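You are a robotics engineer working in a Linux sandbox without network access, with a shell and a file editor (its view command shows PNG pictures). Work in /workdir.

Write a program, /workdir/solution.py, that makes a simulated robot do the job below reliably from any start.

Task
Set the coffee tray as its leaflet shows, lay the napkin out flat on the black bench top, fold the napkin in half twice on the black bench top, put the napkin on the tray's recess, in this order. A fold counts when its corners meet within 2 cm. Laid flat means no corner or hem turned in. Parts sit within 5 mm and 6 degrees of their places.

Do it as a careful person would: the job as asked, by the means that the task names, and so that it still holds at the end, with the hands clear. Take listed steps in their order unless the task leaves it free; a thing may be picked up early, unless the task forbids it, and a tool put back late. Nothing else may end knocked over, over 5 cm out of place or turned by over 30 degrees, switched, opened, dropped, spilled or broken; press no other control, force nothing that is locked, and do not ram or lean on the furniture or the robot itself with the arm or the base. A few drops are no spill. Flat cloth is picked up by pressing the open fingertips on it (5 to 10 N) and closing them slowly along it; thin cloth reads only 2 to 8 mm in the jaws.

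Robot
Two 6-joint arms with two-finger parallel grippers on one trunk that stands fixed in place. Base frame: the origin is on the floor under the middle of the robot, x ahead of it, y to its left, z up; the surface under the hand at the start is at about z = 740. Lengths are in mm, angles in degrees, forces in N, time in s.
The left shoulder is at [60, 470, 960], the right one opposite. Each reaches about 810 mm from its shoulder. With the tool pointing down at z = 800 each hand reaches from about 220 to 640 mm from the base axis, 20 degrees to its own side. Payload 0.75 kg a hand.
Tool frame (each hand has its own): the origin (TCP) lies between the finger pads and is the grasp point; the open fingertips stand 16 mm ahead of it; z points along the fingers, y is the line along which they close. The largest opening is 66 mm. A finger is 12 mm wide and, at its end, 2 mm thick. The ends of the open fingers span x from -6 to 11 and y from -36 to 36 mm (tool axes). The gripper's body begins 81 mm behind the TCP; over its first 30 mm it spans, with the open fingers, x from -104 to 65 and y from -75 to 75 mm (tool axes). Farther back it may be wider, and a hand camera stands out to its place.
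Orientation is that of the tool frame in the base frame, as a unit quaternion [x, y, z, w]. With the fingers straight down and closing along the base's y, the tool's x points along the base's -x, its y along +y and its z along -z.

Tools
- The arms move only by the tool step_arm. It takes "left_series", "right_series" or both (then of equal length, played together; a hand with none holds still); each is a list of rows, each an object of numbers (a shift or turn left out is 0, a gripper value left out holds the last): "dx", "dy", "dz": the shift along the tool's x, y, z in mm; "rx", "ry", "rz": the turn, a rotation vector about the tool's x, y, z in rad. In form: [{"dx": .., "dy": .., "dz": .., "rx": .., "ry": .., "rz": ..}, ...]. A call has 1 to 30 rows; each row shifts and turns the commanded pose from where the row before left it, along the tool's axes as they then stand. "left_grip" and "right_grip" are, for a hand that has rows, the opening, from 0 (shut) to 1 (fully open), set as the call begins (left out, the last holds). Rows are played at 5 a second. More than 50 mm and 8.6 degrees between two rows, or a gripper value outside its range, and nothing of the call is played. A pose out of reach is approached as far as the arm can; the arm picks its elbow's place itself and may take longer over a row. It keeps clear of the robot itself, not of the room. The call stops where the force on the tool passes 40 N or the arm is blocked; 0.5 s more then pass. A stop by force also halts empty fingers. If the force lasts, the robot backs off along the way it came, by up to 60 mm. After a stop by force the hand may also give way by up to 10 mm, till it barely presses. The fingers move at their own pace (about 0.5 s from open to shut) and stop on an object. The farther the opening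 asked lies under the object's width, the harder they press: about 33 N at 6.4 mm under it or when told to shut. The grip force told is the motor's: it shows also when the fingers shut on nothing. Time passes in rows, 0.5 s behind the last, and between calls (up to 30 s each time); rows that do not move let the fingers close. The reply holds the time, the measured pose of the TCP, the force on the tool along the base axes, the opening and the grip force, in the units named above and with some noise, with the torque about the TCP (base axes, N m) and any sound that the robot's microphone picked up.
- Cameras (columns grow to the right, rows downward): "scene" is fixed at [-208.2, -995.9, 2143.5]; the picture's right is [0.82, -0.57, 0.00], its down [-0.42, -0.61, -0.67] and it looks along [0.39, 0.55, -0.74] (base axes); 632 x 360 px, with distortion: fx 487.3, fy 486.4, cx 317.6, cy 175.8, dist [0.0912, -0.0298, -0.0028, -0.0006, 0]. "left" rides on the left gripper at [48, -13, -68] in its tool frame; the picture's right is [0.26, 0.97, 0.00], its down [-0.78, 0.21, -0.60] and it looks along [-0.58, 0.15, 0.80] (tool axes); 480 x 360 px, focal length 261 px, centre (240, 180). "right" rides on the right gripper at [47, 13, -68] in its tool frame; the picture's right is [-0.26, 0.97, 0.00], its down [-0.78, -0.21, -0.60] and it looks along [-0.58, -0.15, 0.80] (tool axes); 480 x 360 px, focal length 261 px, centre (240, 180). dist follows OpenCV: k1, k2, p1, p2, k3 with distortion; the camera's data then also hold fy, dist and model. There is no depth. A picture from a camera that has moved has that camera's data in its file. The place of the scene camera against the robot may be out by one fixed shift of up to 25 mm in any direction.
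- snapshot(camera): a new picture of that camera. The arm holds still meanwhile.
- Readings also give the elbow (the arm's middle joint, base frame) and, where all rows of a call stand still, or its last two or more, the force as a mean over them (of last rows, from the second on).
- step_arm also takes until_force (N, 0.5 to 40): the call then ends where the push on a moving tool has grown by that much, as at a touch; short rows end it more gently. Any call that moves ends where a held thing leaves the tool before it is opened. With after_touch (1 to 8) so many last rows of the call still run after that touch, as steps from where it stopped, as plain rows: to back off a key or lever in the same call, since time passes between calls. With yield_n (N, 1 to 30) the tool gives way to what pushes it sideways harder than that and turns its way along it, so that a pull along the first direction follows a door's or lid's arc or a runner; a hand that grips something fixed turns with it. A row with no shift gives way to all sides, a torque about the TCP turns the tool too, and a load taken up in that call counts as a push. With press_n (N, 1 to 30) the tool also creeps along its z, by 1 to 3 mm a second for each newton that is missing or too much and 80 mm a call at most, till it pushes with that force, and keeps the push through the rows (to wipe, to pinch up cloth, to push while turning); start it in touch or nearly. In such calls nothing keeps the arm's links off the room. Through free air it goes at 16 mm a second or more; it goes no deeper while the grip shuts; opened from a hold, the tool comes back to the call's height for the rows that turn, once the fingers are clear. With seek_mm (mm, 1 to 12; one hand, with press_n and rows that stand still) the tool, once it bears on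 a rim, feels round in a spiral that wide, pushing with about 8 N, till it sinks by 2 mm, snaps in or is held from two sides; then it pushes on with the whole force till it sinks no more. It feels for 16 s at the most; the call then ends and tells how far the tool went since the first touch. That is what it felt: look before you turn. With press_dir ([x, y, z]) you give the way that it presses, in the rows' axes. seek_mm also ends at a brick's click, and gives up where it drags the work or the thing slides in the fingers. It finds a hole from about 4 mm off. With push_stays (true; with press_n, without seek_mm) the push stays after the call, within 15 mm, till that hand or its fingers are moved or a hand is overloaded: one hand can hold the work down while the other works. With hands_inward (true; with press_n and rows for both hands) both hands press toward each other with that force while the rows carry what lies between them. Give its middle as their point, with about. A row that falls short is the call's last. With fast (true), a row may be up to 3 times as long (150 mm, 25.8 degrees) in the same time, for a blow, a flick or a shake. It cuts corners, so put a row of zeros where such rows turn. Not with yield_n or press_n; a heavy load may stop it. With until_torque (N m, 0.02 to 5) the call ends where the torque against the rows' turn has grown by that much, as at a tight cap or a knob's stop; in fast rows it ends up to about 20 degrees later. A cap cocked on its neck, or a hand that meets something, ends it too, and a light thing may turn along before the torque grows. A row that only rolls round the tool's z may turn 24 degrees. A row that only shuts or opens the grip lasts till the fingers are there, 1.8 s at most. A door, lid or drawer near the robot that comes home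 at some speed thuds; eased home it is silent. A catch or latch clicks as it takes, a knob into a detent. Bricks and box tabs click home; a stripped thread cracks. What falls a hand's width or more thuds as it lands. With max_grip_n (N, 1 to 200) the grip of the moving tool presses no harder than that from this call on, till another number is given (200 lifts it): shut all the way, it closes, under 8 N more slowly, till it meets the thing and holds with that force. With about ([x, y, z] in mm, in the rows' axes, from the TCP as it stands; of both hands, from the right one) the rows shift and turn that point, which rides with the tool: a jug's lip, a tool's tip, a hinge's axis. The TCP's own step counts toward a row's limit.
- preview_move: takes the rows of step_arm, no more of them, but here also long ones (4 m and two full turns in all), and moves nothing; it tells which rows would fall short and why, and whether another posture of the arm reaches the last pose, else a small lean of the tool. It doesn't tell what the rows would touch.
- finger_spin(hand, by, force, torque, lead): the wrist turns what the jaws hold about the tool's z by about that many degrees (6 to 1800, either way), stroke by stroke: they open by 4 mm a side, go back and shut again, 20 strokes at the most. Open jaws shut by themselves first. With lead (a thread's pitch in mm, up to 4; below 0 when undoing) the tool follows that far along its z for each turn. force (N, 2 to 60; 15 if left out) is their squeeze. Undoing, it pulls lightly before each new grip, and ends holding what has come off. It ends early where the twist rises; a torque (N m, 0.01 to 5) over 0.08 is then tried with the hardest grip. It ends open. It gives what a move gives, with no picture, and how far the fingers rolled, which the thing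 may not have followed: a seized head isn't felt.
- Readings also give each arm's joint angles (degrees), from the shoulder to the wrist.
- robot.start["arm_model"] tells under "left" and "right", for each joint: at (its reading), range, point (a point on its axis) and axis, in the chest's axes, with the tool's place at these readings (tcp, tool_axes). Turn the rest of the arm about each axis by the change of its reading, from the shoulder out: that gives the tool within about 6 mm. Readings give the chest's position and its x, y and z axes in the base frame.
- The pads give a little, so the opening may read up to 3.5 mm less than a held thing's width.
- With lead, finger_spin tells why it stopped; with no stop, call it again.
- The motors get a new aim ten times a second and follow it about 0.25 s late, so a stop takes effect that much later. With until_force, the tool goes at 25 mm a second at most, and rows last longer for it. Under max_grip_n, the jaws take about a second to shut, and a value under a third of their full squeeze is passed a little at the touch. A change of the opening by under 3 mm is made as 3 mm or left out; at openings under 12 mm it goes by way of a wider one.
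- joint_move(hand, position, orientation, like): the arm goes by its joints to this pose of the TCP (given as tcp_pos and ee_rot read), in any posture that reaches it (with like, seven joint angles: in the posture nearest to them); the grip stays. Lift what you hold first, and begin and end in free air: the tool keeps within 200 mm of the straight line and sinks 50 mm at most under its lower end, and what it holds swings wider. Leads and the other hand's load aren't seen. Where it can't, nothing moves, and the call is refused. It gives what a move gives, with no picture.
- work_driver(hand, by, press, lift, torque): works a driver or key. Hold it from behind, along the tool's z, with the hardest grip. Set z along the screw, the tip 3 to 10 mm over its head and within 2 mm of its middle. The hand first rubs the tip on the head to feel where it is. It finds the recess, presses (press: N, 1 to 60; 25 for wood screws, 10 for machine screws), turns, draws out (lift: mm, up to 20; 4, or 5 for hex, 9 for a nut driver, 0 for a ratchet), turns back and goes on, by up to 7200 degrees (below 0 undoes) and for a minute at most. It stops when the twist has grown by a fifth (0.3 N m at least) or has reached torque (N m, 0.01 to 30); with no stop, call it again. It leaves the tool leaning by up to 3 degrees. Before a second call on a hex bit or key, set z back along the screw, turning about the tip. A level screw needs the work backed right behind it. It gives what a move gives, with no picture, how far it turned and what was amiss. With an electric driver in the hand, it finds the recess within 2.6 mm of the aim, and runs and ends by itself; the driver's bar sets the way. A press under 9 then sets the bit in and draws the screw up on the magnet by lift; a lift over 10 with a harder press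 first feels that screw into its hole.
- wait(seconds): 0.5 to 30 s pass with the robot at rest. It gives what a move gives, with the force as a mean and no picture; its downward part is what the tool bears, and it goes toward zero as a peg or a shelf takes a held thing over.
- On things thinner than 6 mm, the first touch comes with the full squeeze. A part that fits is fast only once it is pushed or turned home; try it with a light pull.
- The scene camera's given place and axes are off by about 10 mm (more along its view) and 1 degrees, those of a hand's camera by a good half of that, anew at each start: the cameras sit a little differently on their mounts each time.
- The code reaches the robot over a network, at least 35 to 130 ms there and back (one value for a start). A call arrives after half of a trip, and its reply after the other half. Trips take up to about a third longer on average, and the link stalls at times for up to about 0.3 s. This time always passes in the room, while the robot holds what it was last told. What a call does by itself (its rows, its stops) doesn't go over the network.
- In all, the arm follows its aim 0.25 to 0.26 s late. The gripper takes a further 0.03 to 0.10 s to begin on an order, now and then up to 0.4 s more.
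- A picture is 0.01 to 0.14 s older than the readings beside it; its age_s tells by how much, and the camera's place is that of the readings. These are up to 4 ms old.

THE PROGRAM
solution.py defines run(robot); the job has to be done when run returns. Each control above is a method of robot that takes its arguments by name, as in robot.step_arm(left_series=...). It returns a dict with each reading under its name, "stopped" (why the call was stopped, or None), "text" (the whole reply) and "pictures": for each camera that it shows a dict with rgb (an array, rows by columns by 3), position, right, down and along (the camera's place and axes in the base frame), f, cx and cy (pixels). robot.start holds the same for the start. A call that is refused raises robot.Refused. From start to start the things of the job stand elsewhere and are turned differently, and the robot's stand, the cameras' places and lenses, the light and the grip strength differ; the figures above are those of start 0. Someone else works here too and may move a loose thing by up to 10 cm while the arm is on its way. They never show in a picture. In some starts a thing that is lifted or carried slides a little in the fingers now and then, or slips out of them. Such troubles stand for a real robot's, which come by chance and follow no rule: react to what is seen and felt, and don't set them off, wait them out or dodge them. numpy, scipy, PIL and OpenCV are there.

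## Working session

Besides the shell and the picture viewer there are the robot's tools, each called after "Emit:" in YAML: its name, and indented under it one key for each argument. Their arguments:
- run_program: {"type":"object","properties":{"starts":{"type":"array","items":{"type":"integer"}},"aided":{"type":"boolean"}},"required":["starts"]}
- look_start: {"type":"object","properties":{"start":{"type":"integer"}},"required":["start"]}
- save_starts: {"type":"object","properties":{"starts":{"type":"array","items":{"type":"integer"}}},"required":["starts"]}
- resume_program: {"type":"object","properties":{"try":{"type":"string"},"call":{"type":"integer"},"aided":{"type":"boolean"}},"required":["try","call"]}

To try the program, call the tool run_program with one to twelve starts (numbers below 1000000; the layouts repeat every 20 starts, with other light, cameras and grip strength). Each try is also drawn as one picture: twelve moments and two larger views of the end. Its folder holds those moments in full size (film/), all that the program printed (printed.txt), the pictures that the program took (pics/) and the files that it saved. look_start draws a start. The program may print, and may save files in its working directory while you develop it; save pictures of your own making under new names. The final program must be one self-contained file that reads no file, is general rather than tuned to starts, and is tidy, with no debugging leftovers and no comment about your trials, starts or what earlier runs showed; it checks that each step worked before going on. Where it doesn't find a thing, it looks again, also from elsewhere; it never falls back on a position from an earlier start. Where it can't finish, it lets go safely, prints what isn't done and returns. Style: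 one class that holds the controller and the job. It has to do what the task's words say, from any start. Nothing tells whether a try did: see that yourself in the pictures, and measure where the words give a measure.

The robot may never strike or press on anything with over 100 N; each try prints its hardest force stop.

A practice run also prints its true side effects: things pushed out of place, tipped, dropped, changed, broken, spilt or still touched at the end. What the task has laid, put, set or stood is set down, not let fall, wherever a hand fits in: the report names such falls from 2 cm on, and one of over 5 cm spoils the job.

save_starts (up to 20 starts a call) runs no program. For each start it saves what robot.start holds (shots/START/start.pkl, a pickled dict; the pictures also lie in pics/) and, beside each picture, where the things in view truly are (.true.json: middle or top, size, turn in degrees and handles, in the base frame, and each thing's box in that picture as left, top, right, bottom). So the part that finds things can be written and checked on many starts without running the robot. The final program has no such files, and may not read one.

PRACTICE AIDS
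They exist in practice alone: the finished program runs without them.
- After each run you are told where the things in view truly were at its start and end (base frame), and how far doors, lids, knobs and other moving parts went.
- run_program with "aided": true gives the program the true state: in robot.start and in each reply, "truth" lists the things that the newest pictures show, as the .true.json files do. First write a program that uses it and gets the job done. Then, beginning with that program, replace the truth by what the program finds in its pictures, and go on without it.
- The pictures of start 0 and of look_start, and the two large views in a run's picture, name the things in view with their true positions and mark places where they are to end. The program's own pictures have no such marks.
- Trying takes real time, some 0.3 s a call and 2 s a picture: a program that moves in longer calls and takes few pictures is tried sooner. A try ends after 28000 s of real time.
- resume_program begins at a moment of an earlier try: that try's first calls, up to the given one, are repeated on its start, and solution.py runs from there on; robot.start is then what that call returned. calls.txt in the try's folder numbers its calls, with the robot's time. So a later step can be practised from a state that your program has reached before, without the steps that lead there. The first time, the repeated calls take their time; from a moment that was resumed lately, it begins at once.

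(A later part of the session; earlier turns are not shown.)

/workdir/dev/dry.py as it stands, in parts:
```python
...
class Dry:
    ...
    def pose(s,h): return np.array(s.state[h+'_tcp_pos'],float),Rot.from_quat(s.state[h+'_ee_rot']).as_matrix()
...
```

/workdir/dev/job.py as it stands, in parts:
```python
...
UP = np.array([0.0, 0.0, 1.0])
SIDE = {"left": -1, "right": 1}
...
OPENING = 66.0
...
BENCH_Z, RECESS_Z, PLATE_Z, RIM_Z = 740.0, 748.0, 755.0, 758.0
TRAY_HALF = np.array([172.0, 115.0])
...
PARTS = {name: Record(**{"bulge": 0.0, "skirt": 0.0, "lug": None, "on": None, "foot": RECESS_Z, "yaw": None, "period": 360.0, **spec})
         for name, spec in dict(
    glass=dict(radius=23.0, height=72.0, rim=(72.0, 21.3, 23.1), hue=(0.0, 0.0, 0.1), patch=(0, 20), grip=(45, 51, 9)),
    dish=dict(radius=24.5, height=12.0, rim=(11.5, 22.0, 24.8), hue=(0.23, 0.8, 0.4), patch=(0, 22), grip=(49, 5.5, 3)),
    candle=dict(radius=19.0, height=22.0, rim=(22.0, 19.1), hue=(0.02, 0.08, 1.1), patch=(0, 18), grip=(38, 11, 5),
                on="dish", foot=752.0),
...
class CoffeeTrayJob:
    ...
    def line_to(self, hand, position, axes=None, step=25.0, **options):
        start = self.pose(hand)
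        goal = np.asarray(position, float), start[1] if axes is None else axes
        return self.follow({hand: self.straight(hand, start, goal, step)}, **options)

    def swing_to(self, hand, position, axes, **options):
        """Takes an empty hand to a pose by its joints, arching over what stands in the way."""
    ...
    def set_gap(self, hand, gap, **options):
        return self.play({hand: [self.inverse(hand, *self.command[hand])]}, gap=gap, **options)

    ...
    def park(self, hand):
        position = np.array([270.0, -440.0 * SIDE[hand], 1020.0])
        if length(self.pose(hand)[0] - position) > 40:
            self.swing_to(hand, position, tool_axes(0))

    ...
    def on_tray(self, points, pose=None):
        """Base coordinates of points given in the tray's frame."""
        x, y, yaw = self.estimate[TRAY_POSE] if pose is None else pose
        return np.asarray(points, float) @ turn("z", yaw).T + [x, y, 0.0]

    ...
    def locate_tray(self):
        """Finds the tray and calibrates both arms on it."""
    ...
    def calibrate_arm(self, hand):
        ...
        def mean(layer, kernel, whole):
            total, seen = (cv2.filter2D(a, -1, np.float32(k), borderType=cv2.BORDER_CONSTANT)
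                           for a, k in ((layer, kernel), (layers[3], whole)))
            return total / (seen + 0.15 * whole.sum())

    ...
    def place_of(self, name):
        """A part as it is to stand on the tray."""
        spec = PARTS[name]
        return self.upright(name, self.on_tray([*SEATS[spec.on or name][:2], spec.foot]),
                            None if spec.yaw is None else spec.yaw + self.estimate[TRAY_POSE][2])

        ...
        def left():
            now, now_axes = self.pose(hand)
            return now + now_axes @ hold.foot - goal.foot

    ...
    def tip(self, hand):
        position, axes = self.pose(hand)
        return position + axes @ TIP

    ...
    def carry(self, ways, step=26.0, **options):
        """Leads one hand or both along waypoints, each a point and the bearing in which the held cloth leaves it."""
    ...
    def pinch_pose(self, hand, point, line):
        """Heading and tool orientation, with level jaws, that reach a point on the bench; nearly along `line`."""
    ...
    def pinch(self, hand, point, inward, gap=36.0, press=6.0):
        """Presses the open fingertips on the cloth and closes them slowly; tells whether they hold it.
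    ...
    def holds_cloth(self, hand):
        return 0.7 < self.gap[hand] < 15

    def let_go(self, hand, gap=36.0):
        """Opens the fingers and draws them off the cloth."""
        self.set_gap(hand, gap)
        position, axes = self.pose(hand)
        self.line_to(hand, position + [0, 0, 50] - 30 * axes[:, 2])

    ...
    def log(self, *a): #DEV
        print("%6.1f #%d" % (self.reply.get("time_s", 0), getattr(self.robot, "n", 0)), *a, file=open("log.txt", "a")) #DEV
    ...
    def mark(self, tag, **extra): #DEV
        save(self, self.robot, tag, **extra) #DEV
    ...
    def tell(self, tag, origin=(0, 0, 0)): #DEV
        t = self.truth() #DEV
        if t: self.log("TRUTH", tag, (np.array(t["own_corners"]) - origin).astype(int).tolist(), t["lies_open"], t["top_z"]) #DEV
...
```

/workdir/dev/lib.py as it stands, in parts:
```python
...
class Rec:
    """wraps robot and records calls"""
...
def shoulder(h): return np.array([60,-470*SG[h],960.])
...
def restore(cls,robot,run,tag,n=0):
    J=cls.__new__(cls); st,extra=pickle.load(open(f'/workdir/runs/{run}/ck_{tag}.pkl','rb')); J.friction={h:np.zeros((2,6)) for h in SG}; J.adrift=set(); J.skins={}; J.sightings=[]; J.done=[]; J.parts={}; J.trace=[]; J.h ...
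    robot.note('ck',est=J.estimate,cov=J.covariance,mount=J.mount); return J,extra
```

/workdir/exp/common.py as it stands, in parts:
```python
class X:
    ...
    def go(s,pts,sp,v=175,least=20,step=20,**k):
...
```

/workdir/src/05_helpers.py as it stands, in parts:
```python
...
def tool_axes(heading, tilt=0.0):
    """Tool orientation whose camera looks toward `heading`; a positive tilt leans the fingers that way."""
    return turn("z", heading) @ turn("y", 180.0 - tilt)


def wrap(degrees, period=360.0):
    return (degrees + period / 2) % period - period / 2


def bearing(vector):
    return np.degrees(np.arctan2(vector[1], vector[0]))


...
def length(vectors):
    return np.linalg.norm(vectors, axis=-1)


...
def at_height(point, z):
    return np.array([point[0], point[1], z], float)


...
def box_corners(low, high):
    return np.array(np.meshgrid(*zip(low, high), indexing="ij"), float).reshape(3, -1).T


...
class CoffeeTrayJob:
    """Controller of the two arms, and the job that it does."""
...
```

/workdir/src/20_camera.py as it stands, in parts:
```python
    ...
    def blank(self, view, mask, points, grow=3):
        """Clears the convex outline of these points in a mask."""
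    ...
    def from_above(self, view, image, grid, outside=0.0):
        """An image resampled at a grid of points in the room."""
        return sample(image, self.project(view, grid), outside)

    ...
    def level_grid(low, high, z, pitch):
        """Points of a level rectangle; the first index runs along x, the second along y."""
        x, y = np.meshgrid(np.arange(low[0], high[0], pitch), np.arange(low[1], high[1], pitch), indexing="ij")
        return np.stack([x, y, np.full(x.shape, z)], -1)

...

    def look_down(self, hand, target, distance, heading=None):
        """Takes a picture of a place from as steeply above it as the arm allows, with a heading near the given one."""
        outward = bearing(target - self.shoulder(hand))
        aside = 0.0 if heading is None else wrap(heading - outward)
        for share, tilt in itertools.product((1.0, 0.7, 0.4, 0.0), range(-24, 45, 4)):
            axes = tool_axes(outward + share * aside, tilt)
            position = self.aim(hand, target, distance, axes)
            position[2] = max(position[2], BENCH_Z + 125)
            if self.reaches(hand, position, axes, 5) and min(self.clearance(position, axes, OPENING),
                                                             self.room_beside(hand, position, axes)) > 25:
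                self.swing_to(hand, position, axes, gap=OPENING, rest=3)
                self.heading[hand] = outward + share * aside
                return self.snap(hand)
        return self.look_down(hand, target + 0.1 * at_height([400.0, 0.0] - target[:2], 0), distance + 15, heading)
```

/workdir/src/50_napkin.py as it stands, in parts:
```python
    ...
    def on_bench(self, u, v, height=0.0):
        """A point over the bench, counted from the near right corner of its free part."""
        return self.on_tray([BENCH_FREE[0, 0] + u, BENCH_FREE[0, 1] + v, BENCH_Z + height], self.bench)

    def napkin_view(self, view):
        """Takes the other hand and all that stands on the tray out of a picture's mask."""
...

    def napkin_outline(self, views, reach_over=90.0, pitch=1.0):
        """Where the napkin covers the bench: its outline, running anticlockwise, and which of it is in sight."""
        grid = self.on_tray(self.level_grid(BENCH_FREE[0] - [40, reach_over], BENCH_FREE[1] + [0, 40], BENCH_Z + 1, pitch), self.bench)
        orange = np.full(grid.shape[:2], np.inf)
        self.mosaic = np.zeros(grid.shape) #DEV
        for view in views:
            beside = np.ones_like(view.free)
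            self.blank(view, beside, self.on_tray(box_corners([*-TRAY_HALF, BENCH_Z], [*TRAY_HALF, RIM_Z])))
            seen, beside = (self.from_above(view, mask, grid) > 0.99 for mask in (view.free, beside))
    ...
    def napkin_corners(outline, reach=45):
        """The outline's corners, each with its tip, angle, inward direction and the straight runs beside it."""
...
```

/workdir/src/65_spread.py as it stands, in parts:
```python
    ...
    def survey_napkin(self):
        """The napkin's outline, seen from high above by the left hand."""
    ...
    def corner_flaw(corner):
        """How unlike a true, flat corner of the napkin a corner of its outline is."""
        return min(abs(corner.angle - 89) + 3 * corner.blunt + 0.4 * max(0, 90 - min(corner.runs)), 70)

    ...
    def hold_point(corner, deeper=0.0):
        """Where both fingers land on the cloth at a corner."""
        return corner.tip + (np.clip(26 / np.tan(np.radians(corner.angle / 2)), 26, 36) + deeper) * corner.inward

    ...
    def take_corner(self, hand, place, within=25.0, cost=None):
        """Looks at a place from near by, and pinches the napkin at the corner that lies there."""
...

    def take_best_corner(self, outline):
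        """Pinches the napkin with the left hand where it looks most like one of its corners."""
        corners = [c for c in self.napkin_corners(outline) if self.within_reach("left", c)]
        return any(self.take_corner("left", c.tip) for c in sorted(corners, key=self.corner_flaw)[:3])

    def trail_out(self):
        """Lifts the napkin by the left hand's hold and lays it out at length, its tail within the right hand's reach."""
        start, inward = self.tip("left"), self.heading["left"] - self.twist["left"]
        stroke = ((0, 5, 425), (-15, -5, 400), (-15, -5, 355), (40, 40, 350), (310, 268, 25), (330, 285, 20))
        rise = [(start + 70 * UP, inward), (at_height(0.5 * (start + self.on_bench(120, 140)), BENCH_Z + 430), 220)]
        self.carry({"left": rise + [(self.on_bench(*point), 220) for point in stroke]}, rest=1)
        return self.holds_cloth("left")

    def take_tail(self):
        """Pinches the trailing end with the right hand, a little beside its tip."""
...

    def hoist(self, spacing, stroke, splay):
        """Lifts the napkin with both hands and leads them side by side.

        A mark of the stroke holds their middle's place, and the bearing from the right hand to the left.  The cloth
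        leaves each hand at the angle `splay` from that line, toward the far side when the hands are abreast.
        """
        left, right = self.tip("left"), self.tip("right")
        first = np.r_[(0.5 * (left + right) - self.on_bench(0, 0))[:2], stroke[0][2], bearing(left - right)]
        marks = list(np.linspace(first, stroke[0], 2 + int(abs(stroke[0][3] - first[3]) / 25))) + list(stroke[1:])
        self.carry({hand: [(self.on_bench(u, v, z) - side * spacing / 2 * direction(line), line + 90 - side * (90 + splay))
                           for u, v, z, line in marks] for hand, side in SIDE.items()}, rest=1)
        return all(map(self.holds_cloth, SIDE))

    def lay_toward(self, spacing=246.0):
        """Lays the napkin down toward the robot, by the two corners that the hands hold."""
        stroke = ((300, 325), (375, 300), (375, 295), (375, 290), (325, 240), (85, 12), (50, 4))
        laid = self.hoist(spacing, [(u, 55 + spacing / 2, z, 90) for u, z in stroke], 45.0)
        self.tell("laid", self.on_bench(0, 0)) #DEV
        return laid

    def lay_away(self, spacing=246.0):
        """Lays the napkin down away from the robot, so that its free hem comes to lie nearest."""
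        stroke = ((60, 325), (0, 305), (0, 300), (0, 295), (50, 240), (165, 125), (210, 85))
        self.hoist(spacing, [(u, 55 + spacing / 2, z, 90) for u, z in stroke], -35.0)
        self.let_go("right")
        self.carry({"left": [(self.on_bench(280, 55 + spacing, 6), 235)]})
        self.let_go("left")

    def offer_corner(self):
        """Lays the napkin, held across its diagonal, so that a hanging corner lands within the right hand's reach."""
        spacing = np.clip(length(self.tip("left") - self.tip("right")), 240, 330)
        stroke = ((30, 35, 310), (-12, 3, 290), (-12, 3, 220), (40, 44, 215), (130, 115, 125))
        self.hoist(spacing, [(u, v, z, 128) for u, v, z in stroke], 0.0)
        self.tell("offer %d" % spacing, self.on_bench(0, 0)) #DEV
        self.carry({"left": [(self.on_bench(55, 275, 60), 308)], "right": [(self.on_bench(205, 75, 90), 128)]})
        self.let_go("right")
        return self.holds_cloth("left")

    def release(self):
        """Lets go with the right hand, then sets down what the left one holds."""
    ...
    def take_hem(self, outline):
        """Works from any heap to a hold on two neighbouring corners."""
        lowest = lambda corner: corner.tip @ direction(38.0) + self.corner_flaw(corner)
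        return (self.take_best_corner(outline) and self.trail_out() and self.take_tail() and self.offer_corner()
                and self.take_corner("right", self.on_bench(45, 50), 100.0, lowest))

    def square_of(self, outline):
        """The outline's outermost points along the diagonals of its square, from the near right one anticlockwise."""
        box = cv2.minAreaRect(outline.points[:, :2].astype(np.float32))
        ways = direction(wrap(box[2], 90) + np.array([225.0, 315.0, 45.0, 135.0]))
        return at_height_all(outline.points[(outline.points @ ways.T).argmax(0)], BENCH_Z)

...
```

View /tmp/m.png

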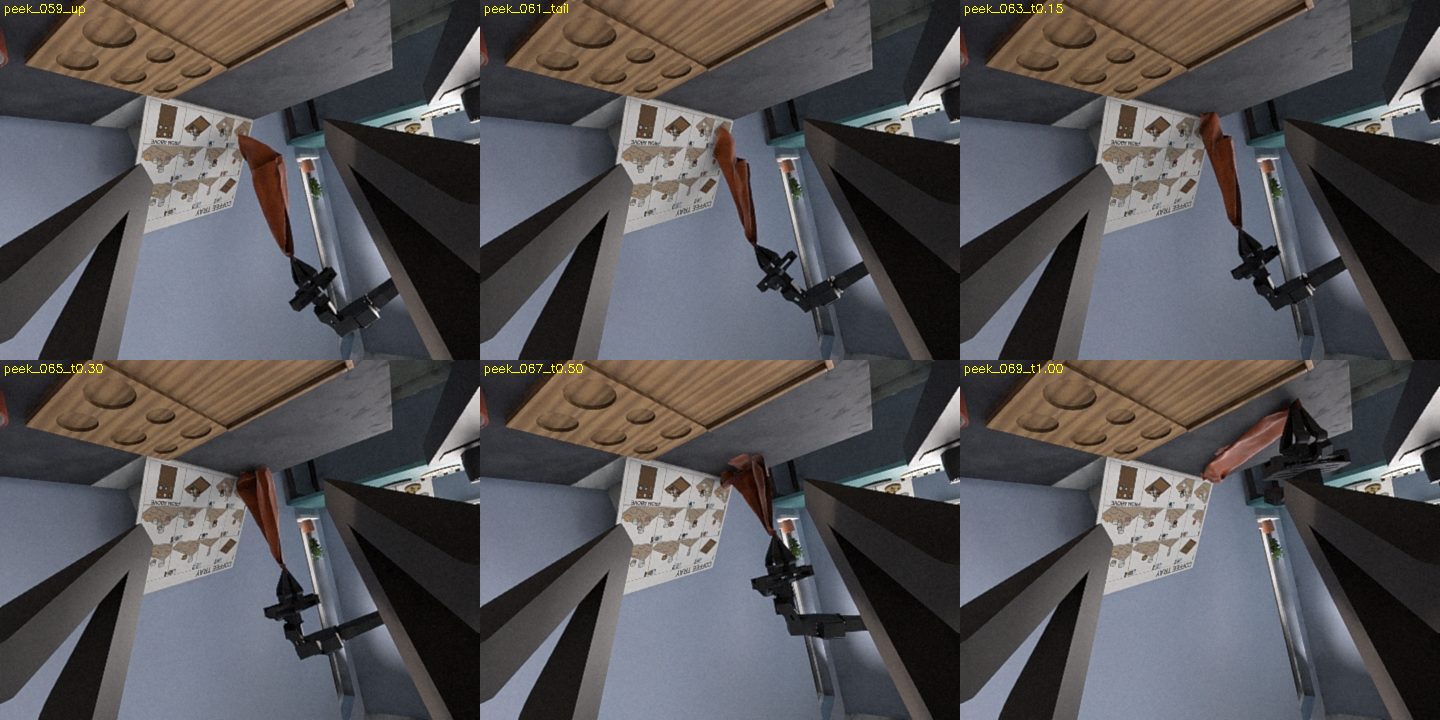

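```bash
cd /workdir; python3 - <<'E'
p='/workdir/src/20_camera.py'; s=open(p).read()
s=s.replace("def look_down(self, hand, target, distance, heading=None):","def look_down(self, hand, target, distance, heading=None, least_tilt=-24):")
s=s.replace("range(-24, 45, 4)):","range(least_tilt, 45, 4)):").replace("distance + 15, heading)","distance + 15, heading, least_tilt)")
open(p,'w').write(s)
p='/workdir/src/50_napkin.py'; s=open(p).read()
s=s.replace('''    def napkin_outline(self''','''    def hanging_end(self, views, hold):
        """Where to clamp the lowest end of the napkin that hangs from `hold`, carved out of its silhouettes."""
        level = self.level_grid(hold[:2] - 110, hold[:2] + 110, 0.0, 3.0).reshape(-1, 3)
        heights = np.arange(hold[2] - 420, hold[2] - 150, 3.0)
        points = level + heights[:, None, None] * UP
        inside = np.ones(points.shape[:2], bool)
        for view in views:
            tint = np.log((view.rgb[..., 0] + 8) / (view.rgb[..., 1] + 8))
            self.blank(view, view.free, self.on_tray(box_corners([*-TRAY_HALF, BENCH_Z], [*TRAY_HALF, RIM_Z])))
            bench = np.clip(np.percentile(tint[view.free > 0], 25), -0.15, 0.1)
            cloth = cv2.dilate(((tint - bench > 0.25) * view.free).astype(np.float32), np.ones((3, 3)))
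            inside &= self.from_above(view, cloth, points) > 0.5
            cv2.imwrite("air_%03d_%d.png" % (self.robot.n, views.index(view) if view is views[0] else 1), view.rgb[..., ::-1] * (0.6 + cloth[..., None])) #DEV
        filled = np.flatnonzero(ndimage.minimum_filter1d(inside.sum(1), 12, origin=-6) > 0)
        return points[filled[0] + 8][inside[filled[0] + 8]].mean(0) if len(filled) and filled[0] + 8 < len(heights) else None

    def napkin_outline(self''',1).replace("views.index(view) if view is views[0] else 1","view is not views[0]")
open(p,'w').write(s)
p='/workdir/src/65_spread.py'; s=open(p).read()
a=s.index("    def take_best_corner"); b=s.index("    def hoist")
s=s[:a]+'''    def hem_holds(self, outline):
        """Places on the napkin's hems a little beside its corners, the likeliest first: cost, point, inward bearing."""
        holds = []
        for corner, k in itertools.product(self.napkin_corners(outline), (0, 1)):
            beside = np.clip(corner.runs[k] - 15, 55, 88)
            inward = np.cross(UP, corner.sides[k]) * (1 - 2 * k)
            edge = outline.points[(corner.index + (1 - 2 * k) * int(beside)) % len(outline.points)]
            point = at_height(edge, BENCH_Z) + 15 * inward
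            if self.pinch_pose("left", point, bearing(inward)):
                holds.append((self.corner_flaw(corner) + (88 - beside) - 6 * k, point, bearing(inward)))
        return sorted(holds, key=lambda hold: hold[0])

    def take_beside_corner(self, outline):
        """Pinches a single layer of the hem with the left hand, so that the napkin will hang askew."""
        for attempt in range(4):
            holds = self.hem_holds(outline)
            if not holds:
                return False
            cost, point, inward = holds[min(attempt, len(holds) - 1)]
            self.log("hem", round(cost), (point - self.on_bench(0, 0))[:2].round()) #DEV
            if self.pinch("left", point, inward) and (self.gap["left"] < 2.8 or attempt == 3):
                return True
            self.let_go("left")
            outline = self.survey_napkin()
        return False

    def take_lowest(self):
        """Lets the napkin hang from the left hand, and clamps its lowest corner with the right one."""
        start, top = self.tip("left"), np.array([380.0, 90.0, BENCH_Z + 490])
        inward, facing = self.heading["left"] - self.twist["left"], -75.0
        self.carry({"left": [(start + 70 * UP, inward), (at_height(start, top[2] - 60), facing), (top, facing)]}, rest=2)
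        for attempt in range(3):
            if not self.holds_cloth("left"):
                return False
            views = [self.look_down("right", top - 330 * UP, 310, way, 16) for way in (100, 50)]
            point = self.hanging_end([self.napkin_view(view) for view in views], self.tip("left"))
            self.tell("hang", self.tip("left")); self.log("lowest", point is not None and (point - self.tip("left")).round()) #DEV
            if point is None:
                continue
            self.heading["right"], self.twist["right"] = bearing(point - self.shoulder("right")), 0.0
            axes = tool_axes(self.heading["right"], 62.0)
            self.swing_to("right", point - 85 * axes[:, 2], axes, gap=OPENING)
            self.line_to("right", point + 2 * axes[:, 2], axes, step=18, rest=1)
            self.set_gap("right", 0, max_grip_n=200)
            self.log("clamp", self.gap["right"], (self.pose("right")[0] - point).round()) #DEV
            if self.holds_cloth("right"):
                return True
            self.line_to("right", point - 100 * axes[:, 2], axes, gap=OPENING)
        return False

'''+s[b:]
s=s.replace("spacing = np.clip(length(self.tip(\"left\") - self.tip(\"right\")), 240, 330)","spacing = min(length(self.tip(\"left\") - self.tip(\"right\")) - 15, 335)")
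s=s.replace("self.take_best_corner(outline) and self.trail_out() and self.take_tail() and","self.take_beside_corner(outline) and self.take_lowest() and")
s=s.replace('''        marks = list(np.linspace''','''        first[3] = stroke[0][3] + wrap(first[3] - stroke[0][3]) * (abs(left[2] - right[2]) < 200)
        marks = list(np.linspace''')
s=s.replace('''    def square_of''','''    def turn_round(self, outline):
        """From a hold on the near right corner, lays the napkin away by its right hem and takes the two near corners."""
        held = at_height(self.tip("right"), BENCH_Z)
        corners = [c for c in self.napkin_corners(outline) if 200 < length(c.tip - held) < 310 and self.corner_flaw(c) < 45]
        if not corners or not self.take_corner("left", min(corners, key=lambda c: bearing(c.tip - held)).tip):
            return False
        self.mark("two%d" % self.robot.n) #DEV
        self.lay_away()
        self.park("right")
        corners = self.napkin_corners(self.survey_napkin())
        self.park("left")
        for hand, spot in (("right", self.on_bench(0, 20)), ("left", self.on_bench(0, 340))):
            corner = min(corners, key=lambda c: length(c.tip - spot) + self.corner_flaw(c), default=None)
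            if corner is None or not self.take_corner(hand, corner.tip):
                return False
        return True

    def square_of''')
s=s.replace("26 / np.tan(np.radians(corner.angle / 2)), 26, 36)","28 / np.tan(np.radians(corner.angle / 2)), 28, 36)")
open(p,'w').write(s)
E
cat > exp/flat4.py <<'E'
exec(open('/workdir/exp/common.py').read())
def run(robot):
    robot=Rec(robot); J=CoffeeTrayJob(robot)
    J.locate_tray()
    for h in SIDE: J.calibrate_arm(h); J.park(h)
    J.done=list(PARTS); J.parts={n:J.place_of(n) for n in PARTS}
    J.mark('cal'); x=X(J,robot)
    for k in range(3):
        o=J.survey_napkin(); J.mark('c%d'%k)
        if J.take_hem(o) and J.lay_toward(262):
            J.let_go('left')
            if J.turn_round(J.survey_napkin()): J.lay_toward()
        J.release()
    o=J.survey_napkin(); J.mark('c9')
E
python3 dev/build.py exp/flat4.py; python3 dev/dry.py 053_start7 43 2>&1 | tail -5
```

```text
    for h in SIDE: J.calibrate_arm(h); J.park(h)
                   ~~~~~~~~~~~~~~~^^^
  File "/workdir/solution.py", line 757, in calibrate_arm
    raise self.Trouble("the %s arm could not be calibrated on the tray" % hand)
<run_path>.CoffeeTrayJob.Trouble: the left arm could not be calibrated on the tray
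```

```bash
cd /workdir; cat >> exp/common.py <<'E'
def begin(robot):
    "calibrated job with virtual parts"
    import os
    robot=Rec(robot)
    if os.environ.get('DRY'):
        J,_=restore(CoffeeTrayJob,robot,*os.environ['DRY'].split())
    else:
        J=CoffeeTrayJob(robot); J.locate_tray()
        for h in SIDE: J.calibrate_arm(h); J.park(h)
        J.done=list(PARTS); J.parts={n:J.place_of(n) for n in PARTS}; J.mark('cal')
    return J,X(J,robot)
E
python3 - <<'E'
p='/workdir/exp/flat4.py'; s=open(p).read()
a=s.index("    robot=Rec"); b=s.index("    for k in")
open(p,'w').write(s[:a]+"    J,x=begin(robot)\n"+s[b:])
E
cat > dev/go.sh <<'E'
#!/bin/bash
# go.sh exp/X.py : build and dry-run on a flat napkin
cd /workdir; python3 dev/build.py $1; DRY="048_start7 flat" timeout 500 python3 dev/dry.py 048_start7 158 2>&1 | tail -${2:-4}
E
chmod +x dev/go.sh; dev/go.sh exp/flat4.py; head -30 /tmp/dry/log.txt | cut -c1-150
```

```text
[ WARN:0@0.743] global loadsave.cpp:1063 imwrite_ Unsupported depth image for selected encoder is fallbacked to CV_8U.
dry ok: calls 289 rows 2876 cpu 5
 325.6 #4 TRUTH survey 0.89 [[558, -46, 752], [577, 245, 741], [282, 259, 744], [272, -27, 746]] 0.96 753.0
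 325.6 #4 CHECKPOINT c0 call 4
 325.6 #4 hem 0 [ 60. 117.]
 325.6 #9 press left 36.0 [-1.78  2.99  0.62] [0, 0, 14.114543192441943] -4 -4 0
 325.6 #11 firm left 2 [-1.78  2.99  0.62] [0, 0, 14.114543192439896] -4 -4 0
 325.6 #16 TRUTH hang [[178, -134, -488], [197, 156, -499], [-97, 170, -496], [-107, -115, -494]] 0.96 753.0
 325.6 #16 lowest [  23.  -40. -396.]
 325.6 #19 clamp 2 [ 4. 12.  3.]
 325.6 #22 TRUTH offer 335 [[300, 9, 12], [319, 300, 1], [24, 314, 4], [14, 28, 6]] 0.96 753.0
 325.6 #25 arch right 5 25
 325.6 #27 TRUTH near [[300, 9, 12], [319, 300, 1], [24, 314, 4], [14, 28, 6]] 0.96 753.0
 325.6 #27 corner right [20. 28.] 92 [159, 300] 8
 325.6 #34 press right 36.0 [0.06 5.51 2.61] [0, 0, 12.011730571981047] 46 46 3
 325.6 #36 firm right 2 [0.06 5.51 2.61] [0, 0, 12.011730571981047] 46 46 3
 325.6 #38 TRUTH laid [[300, 9, 12], [319, 300, 1], [24, 314, 4], [14, 28, 6]] 0.96 753.0
 325.6 #44 TRUTH survey 0.77 [[558, -46, 752], [577, 245, 741], [282, 259, 744], [272, -27, 746]] 0.96 753.0
 325.6 #46 TRUTH near [[300, 9, 12], [319, 300, 1], [24, 314, 4], [14, 28, 6]] 0.96 753.0
 325.6 #46 corner left [ 31. 319.] 90 [122, 298] 6
 325.6 #52 press left 36.0 [ 0.18  1.61 -0.31] [0, 0, 20.787709599371397] -51 -51 0
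 325.6 #54 firm left 2 [ 0.18  1.61 -0.31] [0, 0, 20.787709599371055] -51 -51 0
 325.6 #54 CHECKPOINT two54 call 54
 325.6 #66 TRUTH survey 0.89 [[558, -46, 752], [577, 245, 741], [282, 259, 744], [272, -27, 746]] 0.96 753.0
 325.6 #69 TRUTH near [[300, 9, 12], [319, 300, 1], [24, 314, 4], [14, 28, 6]] 0.96 753.0
 325.6 #69 corner right [19. 28.] 92 [184, 299] 7
 325.6 #76 press right 36.0 [-0.5   3.3  -2.51] [0, 0, 27.91306667574179] 47 47 0
 325.6 #78 firm right 2 [-0.5   3.3  -2.51] [0, 0, 27.913066675741106] 47 47 0
 325.6 #80 TRUTH near [[300, 9, 12], [319, 300, 1], [24, 314, 4], [14, 28, 6]] 0.96 753.0
 325.6 #80 corner left [ 29. 318.] 90 [137, 260] 5
 325.6 #85 press left 36.0 [-0.65  2.22  3.66] [0, 0, 8.808756955903164] -51 -51 0
 325.6 #87 firm left 2 [-0.65  2.22  3.66] [0, 0, 8.808756955903164] -51 -51 0
```

Emit:
run_program:
  starts: [0,2,4,5,9,11]
  aided: true

```text
start 0: the program ran to its end; ended at 459 s after 215 calls; force stops 0; side effects: none; picture: runs/054_start0/film.png
truly, at the start (base frame, mm): small water glass middle [610.0, -238.0, 776.0], turned -57.0 degrees; brass candle dish middle [503.0, -238.0, 746.0], turned -80.0 degrees; mini pumpkin middle [724.0, -266.0, 763.0], turned -94.0 degrees; red sugar pot middle [415.0, -242.0, 759.0], turned -90.0 degrees; little cream jug middle [333.0, -235.0, 766.0], turned -163.0 degrees; little saucer middle [381.0, -321.0, 748.0], turned -96.0 degrees; green coffee cup middle [298.0, -318.0, 765.0], turned -84.0 degrees; wooden sugar lid middle [482.0, -319.0, 753.0], turned -84.0 degrees; night light candle middle [590.0, -313.0, 751.0], turned -112.0 degrees; napkin middle [500.0, 206.0, 757.0], its own corners [[496.0, 313.0, 742.0], [491.0, 222.0, 740.0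], [450.0, 119.0, 741.0], [461.0, 116.0, 743.0]], 21% lying open; black bench top top [545.0, 33.0, 740.0], turned 90.0 degrees; tray's recess top [391.0, -72.0, 748.0], turned -90.0 degrees; oak coffee tray middle [460.0, -72.0, 749.0], turned -90.0 degrees; raffia spool middle [395.0, -435.0, 754.0], turned -90.0 degrees; pin frog middle [315.0, -435.0, 750.0], turned -90.0 degrees; stem tape middle [475.0, -435.0, 749.0], turned -90.0 degrees
truly, at the end (base frame, mm): small water glass middle [610.0, -238.0, 776.0], turned -57.0 degrees; brass candle dish middle [503.0, -238.0, 746.0], turned -80.0 degrees; mini pumpkin middle [724.0, -266.0, 763.0], turned -94.0 degrees; red sugar pot middle [415.0, -242.0, 759.0], turned -90.0 degrees; little cream jug middle [333.0, -235.0, 766.0], turned -163.0 degrees; little saucer middle [381.0, -321.0, 748.0], turned -96.0 degrees; green coffee cup middle [298.0, -318.0, 765.0], turned -84.0 degrees; wooden sugar lid middle [482.0, -319.0, 753.0], turned -84.0 degrees; night light candle middle [590.0, -313.0, 751.0], turned -112.0 degrees; napkin middle [397.0, 193.0, 744.0], its own corners [[510.0, 49.0, 741.0], [305.0, 135.0, 741.0], [286.0, 364.0, 751.0], [566.0, 294.0, 742.0]], 83% lying open; black bench top top [545.0, 33.0, 740.0], turned 90.0 degrees; tray's recess top [391.0, -72.0, 748.0], turned -90.0 degrees; pin frog middle [315.0, -435.0, 750.0], turned -90.0 degrees; raffia spool middle [395.0, -435.0, 754.0], turned -90.0 degrees; brown box right front ear middle [317.0, -592.0, 741.0], turned to -0.0 degrees (shut 90.0, open 0.0); brown box inner wall middle [430.0, -532.0, 741.0], turned to -0.0 degrees (shut 90.0, open 0.0)
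truly, parts that move: brown box right front ear turns from 90 (shut) to 0 (open) degrees: -0 at the start, -0 to -0 on the way, -0 at the end; brown box inner wall turns from 90 (shut) to 0 (open) degrees: -0 at the start, -0 to -0 on the way, -0 at the end; brown box wall top turns from 90 (shut) to 0 (open) degrees: -0 at the start, -0 to -0 on the way, -0 at the end
[ WARN:0@185.500] global loadsave.cpp:1063 imwrite_ Unsupported depth image for selected encoder is fallbacked to CV_8U.

start 2: the program ran to its end; ended at 414 s after 197 calls; force stops 0; side effects: none; picture: runs/054_start2/film.png
truly, at the start (base frame, mm): small water glass middle [723.0, -265.0, 776.0], turned 140.0 degrees; brass candle dish middle [681.0, -425.0, 746.0], turned 75.0 degrees; mini pumpkin middle [696.0, -350.0, 763.0], turned 99.0 degrees; red sugar pot middle [354.0, -461.0, 759.0], turned -77.0 degrees; little cream jug middle [536.0, -343.0, 766.0], turned 96.0 degrees; little saucer middle [430.0, -359.0, 748.0], turned 71.0 degrees; green coffee cup middle [300.0, -361.0, 765.0], turned -79.0 degrees; wooden sugar lid middle [494.0, -455.0, 753.0], turned -147.0 degrees; night light candle middle [602.0, -407.0, 751.0], turned 108.0 degrees; napkin middle [416.0, 140.0, 760.0], its own corners [[466.0, 237.0, 741.0], [413.0, 145.0, 741.0], [336.0, 71.0, 741.0], [308.0, 143.0, 741.0]], 22% lying open; black bench top top [545.0, -67.0, 740.0], turned 90.0 degrees; tray's recess top [391.0, -172.0, 748.0], turned -90.0 degrees; oak coffee tray middle [460.0, -172.0, 749.0], turned -90.0 degrees; pin frog middle [315.0, -535.0, 750.0], turned -90.0 degrees; raffia spool middle [395.0, -535.0, 754.0], turned -90.0 degrees; stem tape middle [475.0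, -535.0, 749.0], turned -90.0 degrees
truly, at the end (base frame, mm): small water glass middle [723.0, -265.0, 776.0], turned 140.0 degrees; brass candle dish middle [681.0, -425.0, 746.0], turned 75.0 degrees; mini pumpkin middle [696.0, -350.0, 763.0], turned 99.0 degrees; red sugar pot middle [354.0, -461.0, 759.0], turned -77.0 degrees; little cream jug middle [536.0, -343.0, 766.0], turned 96.0 degrees; little saucer middle [430.0, -359.0, 748.0], turned 71.0 degrees; green coffee cup middle [300.0, -361.0, 765.0], turned -79.0 degrees; wooden sugar lid middle [494.0, -455.0, 753.0], turned -147.0 degrees; night light candle middle [602.0, -407.0, 751.0], turned 108.0 degrees; napkin middle [381.0, 148.0, 755.0], its own corners [[347.0, 193.0, 742.0], [458.0, 9.0, 741.0], [321.0, 214.0, 741.0], [324.0, 198.0, 741.0]], 26% lying open; black bench top top [545.0, -67.0, 740.0], turned 90.0 degrees; tray's recess top [391.0, -172.0, 748.0], turned -90.0 degrees; pin frog middle [315.0, -535.0, 750.0], turned -90.0 degrees; raffia spool middle [395.0, -535.0, 754.0], turned -90.0 degrees; stem tape middle [475.0, -535.0, 749.0], turned -90.0 degrees; brown box inner wall middle [430.0, -632.0, 741.0], turned to -0.0 degrees (shut 90.0, open 0.0)
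truly, parts that move: brown box inner wall turns from 90 (shut) to 0 (open) degrees: -0 at the start, -0 to -0 on the way, -0 at the end
[ WARN:0@157.552] global loadsave.cpp:1063 imwrite_ Unsupported depth image for selected encoder is fallbacked to CV_8U.

start 4: the program ran to its end; ended at 369 s after 194 calls; force stops 9, the hardest at 87 N; side effects: ct napkin is still touched; picture: runs/054_start4/film.png
truly, at the start (base frame, mm): small water glass middle [683.0, -231.0, 776.0], turned 0.0 degrees; brass candle dish middle [420.0, -241.0, 746.0], turned -72.0 degrees; mini pumpkin middle [682.0, -311.0, 763.0], turned -70.0 degrees; red sugar pot middle [596.0, -243.0, 759.0], turned 176.0 degrees; little cream jug middle [295.0, -237.0, 766.0], turned -77.0 degrees; little saucer middle [389.0, -357.0, 748.0], turned -179.0 degrees; green coffee cup middle [300.0, -314.0, 765.0], turned -94.0 degrees; wooden sugar lid middle [507.0, -251.0, 753.0], turned -83.0 degrees; night light candle middle [527.0, -328.0, 751.0], turned -95.0 degrees; napkin middle [486.0, 178.0, 761.0], its own corners [[517.0, 292.0, 745.0], [486.0, 199.0, 741.0], [412.0, 49.0, 741.0], [525.0, 215.0, 771.0]], 26% lying open; black bench top top [545.0, 33.0, 740.0], turned 90.0 degrees; tray's recess top [391.0, -72.0, 748.0], turned -90.0 degrees; oak coffee tray middle [460.0, -72.0, 749.0], turned -90.0 degrees; raffia spool middle [395.0, -435.0, 754.0], turned -90.0 degrees; pin frog middle [315.0, -435.0, 750.0], turned -90.0 degrees; stem tape middle [475.0, -435.0, 749.0], turned -90.0 degrees
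truly, at the end (base frame, mm): small water glass middle [683.0, -231.0, 776.0], turned 0.0 degrees; little cream jug middle [295.0, -237.0, 766.0], turned -77.0 degrees; green coffee cup middle [300.0, -314.0, 765.0], turned -94.0 degrees; wooden sugar lid middle [507.0, -251.0, 753.0], turned -83.0 degrees; night light candle middle [527.0, -328.0, 751.0], turned -95.0 degrees; napkin middle [390.0, 112.0, 973.0], its own corners [[356.0, 50.0, 989.0], [365.0, 106.0, 1037.0], [319.0, 174.0, 919.0], [398.0, 57.0, 904.0]], 22% lying open; black bench top top [545.0, 33.0, 740.0], turned 90.0 degrees; oak coffee tray middle [460.0, -72.0, 749.0], turned -90.0 degrees; tray leaflet middle [739.0, 213.0, 873.0], turned -90.0 degrees
truly, parts that move: brown box right front ear turns from 90 (shut) to 0 (open) degrees: -0 at the start, -0 to -0 on the way, -0 at the end; brown box inner wall turns from 90 (shut) to 0 (open) degrees: -0 at the start, -0 to -0 on the way, -0 at the end
[ WARN:0@300.671] global loadsave.cpp:1063 imwrite_ Unsupported depth image for selected encoder is fallbacked to CV_8U.

start 5: the program ran to its end; ended at 431 s after 205 calls; force stops 0; side effects: none; picture: runs/054_start5/film.png
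truly, at the start (base frame, mm): small water glass middle [592.0, -371.0, 776.0], turned -83.0 degrees; brass candle dish middle [503.0, -337.0, 746.0], turned -104.0 degrees; mini pumpkin middle [707.0, -294.0, 763.0], turned 153.0 degrees; red sugar pot middle [420.0, -341.0, 759.0], turned -178.0 degrees; little cream jug middle [336.0, -332.0, 766.0], turned -57.0 degrees; little saucer middle [422.0, -421.0, 748.0], turned -30.0 degrees; green coffee cup middle [322.0, -438.0, 765.0], turned -36.0 degrees; wooden sugar lid middle [747.0, -380.0, 753.0], turned -152.0 degrees; night light candle middle [532.0, -440.0, 751.0], turned 93.0 degrees; napkin middle [428.0, 58.0, 759.0], its own corners [[449.0, 180.0, 742.0], [434.0, 80.0, 741.0], [342.0, -50.0, 741.0], [469.0, 58.0, 751.0]], 22% lying open; black bench top top [545.0, -67.0, 740.0], turned 90.0 degrees; tray's recess top [391.0, -172.0, 748.0], turned -90.0 degrees; oak coffee tray middle [460.0, -172.0, 749.0], turned -90.0 degrees; raffia spool middle [395.0, -535.0, 754.0], turned -90.0 degrees; pin frog middle [315.0, -535.0, 750.0], turned -90.0 degrees; stem tape middle [475.0, -535.0, 749.0], turned -90.0 degrees
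truly, at the end (base frame, mm): small water glass middle [592.0, -371.0, 776.0], turned -83.0 degrees; brass candle dish middle [503.0, -337.0, 746.0], turned -104.0 degrees; mini pumpkin middle [707.0, -294.0, 763.0], turned 153.0 degrees; red sugar pot middle [420.0, -341.0, 759.0], turned -178.0 degrees; little cream jug middle [336.0, -332.0, 766.0], turned -57.0 degrees; little saucer middle [422.0, -421.0, 748.0], turned -30.0 degrees; green coffee cup middle [322.0, -438.0, 765.0], turned -36.0 degrees; wooden sugar lid middle [747.0, -380.0, 753.0], turned -152.0 degrees; night light candle middle [532.0, -440.0, 751.0], turned 93.0 degrees; napkin middle [429.0, 47.0, 762.0], its own corners [[412.0, 77.0, 744.0], [414.0, 77.0, 754.0], [353.0, 55.0, 741.0], [410.0, 28.0, 741.0]], 14% lying open; black bench top top [545.0, -67.0, 740.0], turned 90.0 degrees; tray's recess top [391.0, -172.0, 748.0], turned -90.0 degrees; pin frog middle [315.0, -535.0, 750.0], turned -90.0 degrees; raffia spool middle [395.0, -535.0, 754.0], turned -90.0 degrees; stem tape middle [475.0, -535.0, 749.0], turned -90.0 degrees; oak coffee tray middle [460.0, -172.0, 749.0], turned -90.0 degrees
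truly, parts that move: brown box inner wall turns from 90 (shut) to 0 (open) degrees: -0 at the start, -0 to -0 on the way, -0 at the end
[ WARN:0@207.984] global loadsave.cpp:1063 imwrite_ Unsupported depth image for selected encoder is fallbacked to CV_8U.

start 9: the program ran to its end; ended at 582 s after 278 calls; force stops 0; side effects: none; picture: runs/054_start9/film.png
truly, at the start (base frame, mm): small water glass middle [655.0, -232.0, 776.0], turned 85.0 degrees; brass candle dish middle [545.0, -262.0, 746.0], turned -76.0 degrees; mini pumpkin middle [637.0, -310.0, 763.0], turned 86.0 degrees; red sugar pot middle [436.0, -243.0, 759.0], turned -80.0 degrees; little cream jug middle [318.0, -225.0, 766.0], turned 0.0 degrees; little saucer middle [377.0, -318.0, 748.0], turned -89.0 degrees; green coffee cup middle [287.0, -314.0, 765.0], turned 41.0 degrees; wooden sugar lid middle [466.0, -325.0, 753.0], turned -92.0 degrees; night light candle middle [563.0, -327.0, 751.0], turned 88.0 degrees; napkin middle [432.0, 214.0, 758.0], its own corners [[474.0, 328.0, 741.0], [439.0, 239.0, 741.0], [337.0, 124.0, 741.0], [447.0, 203.0, 775.0]], 22% lying open; black bench top top [545.0, 33.0, 740.0], turned 90.0 degrees; tray's recess top [391.0, -72.0, 748.0], turned -90.0 degrees; oak coffee tray middle [460.0, -72.0, 749.0], turned -90.0 degrees; raffia spool middle [395.0, -435.0, 754.0], turned -90.0 degrees; pin frog middle [315.0, -435.0, 750.0], turned -90.0 degrees; stem tape middle [475.0, -435.0, 749.0], turned -90.0 degrees
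truly, at the end (base frame, mm): small water glass middle [655.0, -232.0, 776.0], turned 85.0 degrees; brass candle dish middle [545.0, -262.0, 746.0], turned -76.0 degrees; mini pumpkin middle [637.0, -310.0, 763.0], turned 86.0 degrees; red sugar pot middle [436.0, -243.0, 759.0], turned -80.0 degrees; little cream jug middle [318.0, -225.0, 766.0], turned 0.0 degrees; little saucer middle [377.0, -318.0, 748.0], turned -89.0 degrees; green coffee cup middle [287.0, -314.0, 765.0], turned 41.0 degrees; wooden sugar lid middle [466.0, -325.0, 753.0], turned -92.0 degrees; night light candle middle [563.0, -327.0, 751.0], turned 88.0 degrees; napkin middle [407.0, 239.0, 744.0], its own corners [[529.0, 403.0, 745.0], [559.0, 112.0, 743.0], [268.0, 91.0, 749.0], [315.0, 363.0, 743.0]], 83% lying open; black bench top top [545.0, 33.0, 740.0], turned 90.0 degrees; tray's recess top [391.0, -72.0, 748.0], turned -90.0 degrees; pin frog middle [315.0, -435.0, 750.0], turned -90.0 degrees; raffia spool middle [395.0, -435.0, 754.0], turned -90.0 degrees; brown box right front ear middle [317.0, -592.0, 741.0], turned to -0.0 degrees (shut 90.0, open 0.0); brown box inner wall middle [430.0, -532.0, 741.0], turned to -0.0 degrees (shut 90.0, open 0.0)
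truly, parts that move: brown box inner wall turns from 90 (shut) to 0 (open) degrees: -0 at the start, -0 to -0 on the way, -0 at the end; brown box right front ear turns from 90 (shut) to 0 (open) degrees: -0 at the start, -0 to -0 on the way, -0 at the end; brown box front wall turns from 90 (shut) to 0 (open) degrees: -0 at the start, -0 to -0 on the way, -0 at the end; brown box right side turns from 90 (shut) to 0 (open) degrees: -0 at the start, -0 to -0 on the way, -0 at the end; brown box left front ear turns from 90 (shut) to 0 (open) degrees: -0 at the start, -0 to -0 on the way, -0 at the end
[ WARN:0@171.043] global loadsave.cpp:1063 imwrite_ Unsupported depth image for selected encoder is fallbacked to CV_8U.

start 11: the program ran to its end; ended at 553 s after 266 calls; force stops 0; side effects: none; picture: runs/054_start11/film.png
truly, at the start (base frame, mm): small water glass middle [676.0, -197.0, 776.0], turned -16.0 degrees; brass candle dish middle [748.0, -299.0, 746.0], turned 82.0 degrees; mini pumpkin middle [646.0, -283.0, 763.0], turned 15.0 degrees; red sugar pot middle [425.0, -241.0, 759.0], turned -103.0 degrees; little cream jug middle [337.0, -238.0, 766.0], turned -3.0 degrees; little saucer middle [387.0, -320.0, 748.0], turned -90.0 degrees; green coffee cup middle [307.0, -320.0, 765.0], turned -90.0 degrees; wooden sugar lid middle [466.0, -327.0, 753.0], turned -95.0 degrees; night light candle middle [532.0, -295.0, 751.0], turned 102.0 degrees; napkin middle [461.0, 221.0, 756.0], its own corners [[462.0, 345.0, 745.0], [453.0, 248.0, 741.0], [408.0, 118.0, 741.0], [457.0, 208.0, 758.0]], 23% lying open; black bench top top [545.0, 33.0, 740.0], turned 90.0 degrees; tray's recess top [391.0, -72.0, 748.0],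 turned -90.0 degrees; oak coffee tray middle [460.0, -72.0, 749.0], turned -90.0 degrees; raffia spool middle [395.0, -435.0, 754.0], turned -90.0 degrees; stem tape middle [475.0, -435.0, 749.0], turned -90.0 degrees; pin frog middle [315.0, -435.0, 750.0], turned -90.0 degrees
truly, at the end (base frame, mm): small water glass middle [676.0, -197.0, 776.0], turned -16.0 degrees; brass candle dish middle [748.0, -299.0, 746.0], turned 82.0 degrees; mini pumpkin middle [646.0, -283.0, 763.0], turned 15.0 degrees; red sugar pot middle [425.0, -241.0, 759.0], turned -103.0 degrees; little cream jug middle [337.0, -238.0, 766.0], turned -3.0 degrees; little saucer middle [387.0, -320.0, 748.0], turned -90.0 degrees; green coffee cup middle [307.0, -320.0, 765.0], turned -90.0 degrees; wooden sugar lid middle [466.0, -327.0, 753.0], turned -95.0 degrees; night light candle middle [532.0, -295.0, 751.0], turned 102.0 degrees; napkin middle [412.0, 122.0, 757.0], its own corners [[406.0, -1.0, 749.0], [401.0, 134.0, 741.0], [399.0, 153.0, 741.0], [438.0, 136.0, 743.0]], 21% lying open; black bench top top [545.0, 33.0, 740.0], turned 90.0 degrees; tray's recess top [391.0, -72.0, 748.0], turned -90.0 degrees; pin frog middle [315.0, -435.0, 750.0], turned -90.0 degrees; raffia spool middle [395.0, -435.0, 754.0], turned -90.0 degrees; brown box right front ear middle [317.0, -592.0, 741.0], turned to -0.0 degrees (shut 90.0, open 0.0); brown box inner wall middle [430.0, -532.0, 741.0], turned to -0.0 degrees (shut 90.0, open 0.0)
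truly, parts that move: brown box right front ear turns from 90 (shut) to 0 (open) degrees: -0 at the start, -0 to -0 on the way, -0 at the end; brown box inner wall turns from 90 (shut) to 0 (open) degrees: -0 at the start, -0 to -0 on the way, -0 at the end
[ WARN:0@207.290] global loadsave.cpp:1063 imwrite_ Unsupported depth image for selected encoder is fallbacked to CV_8U.
```

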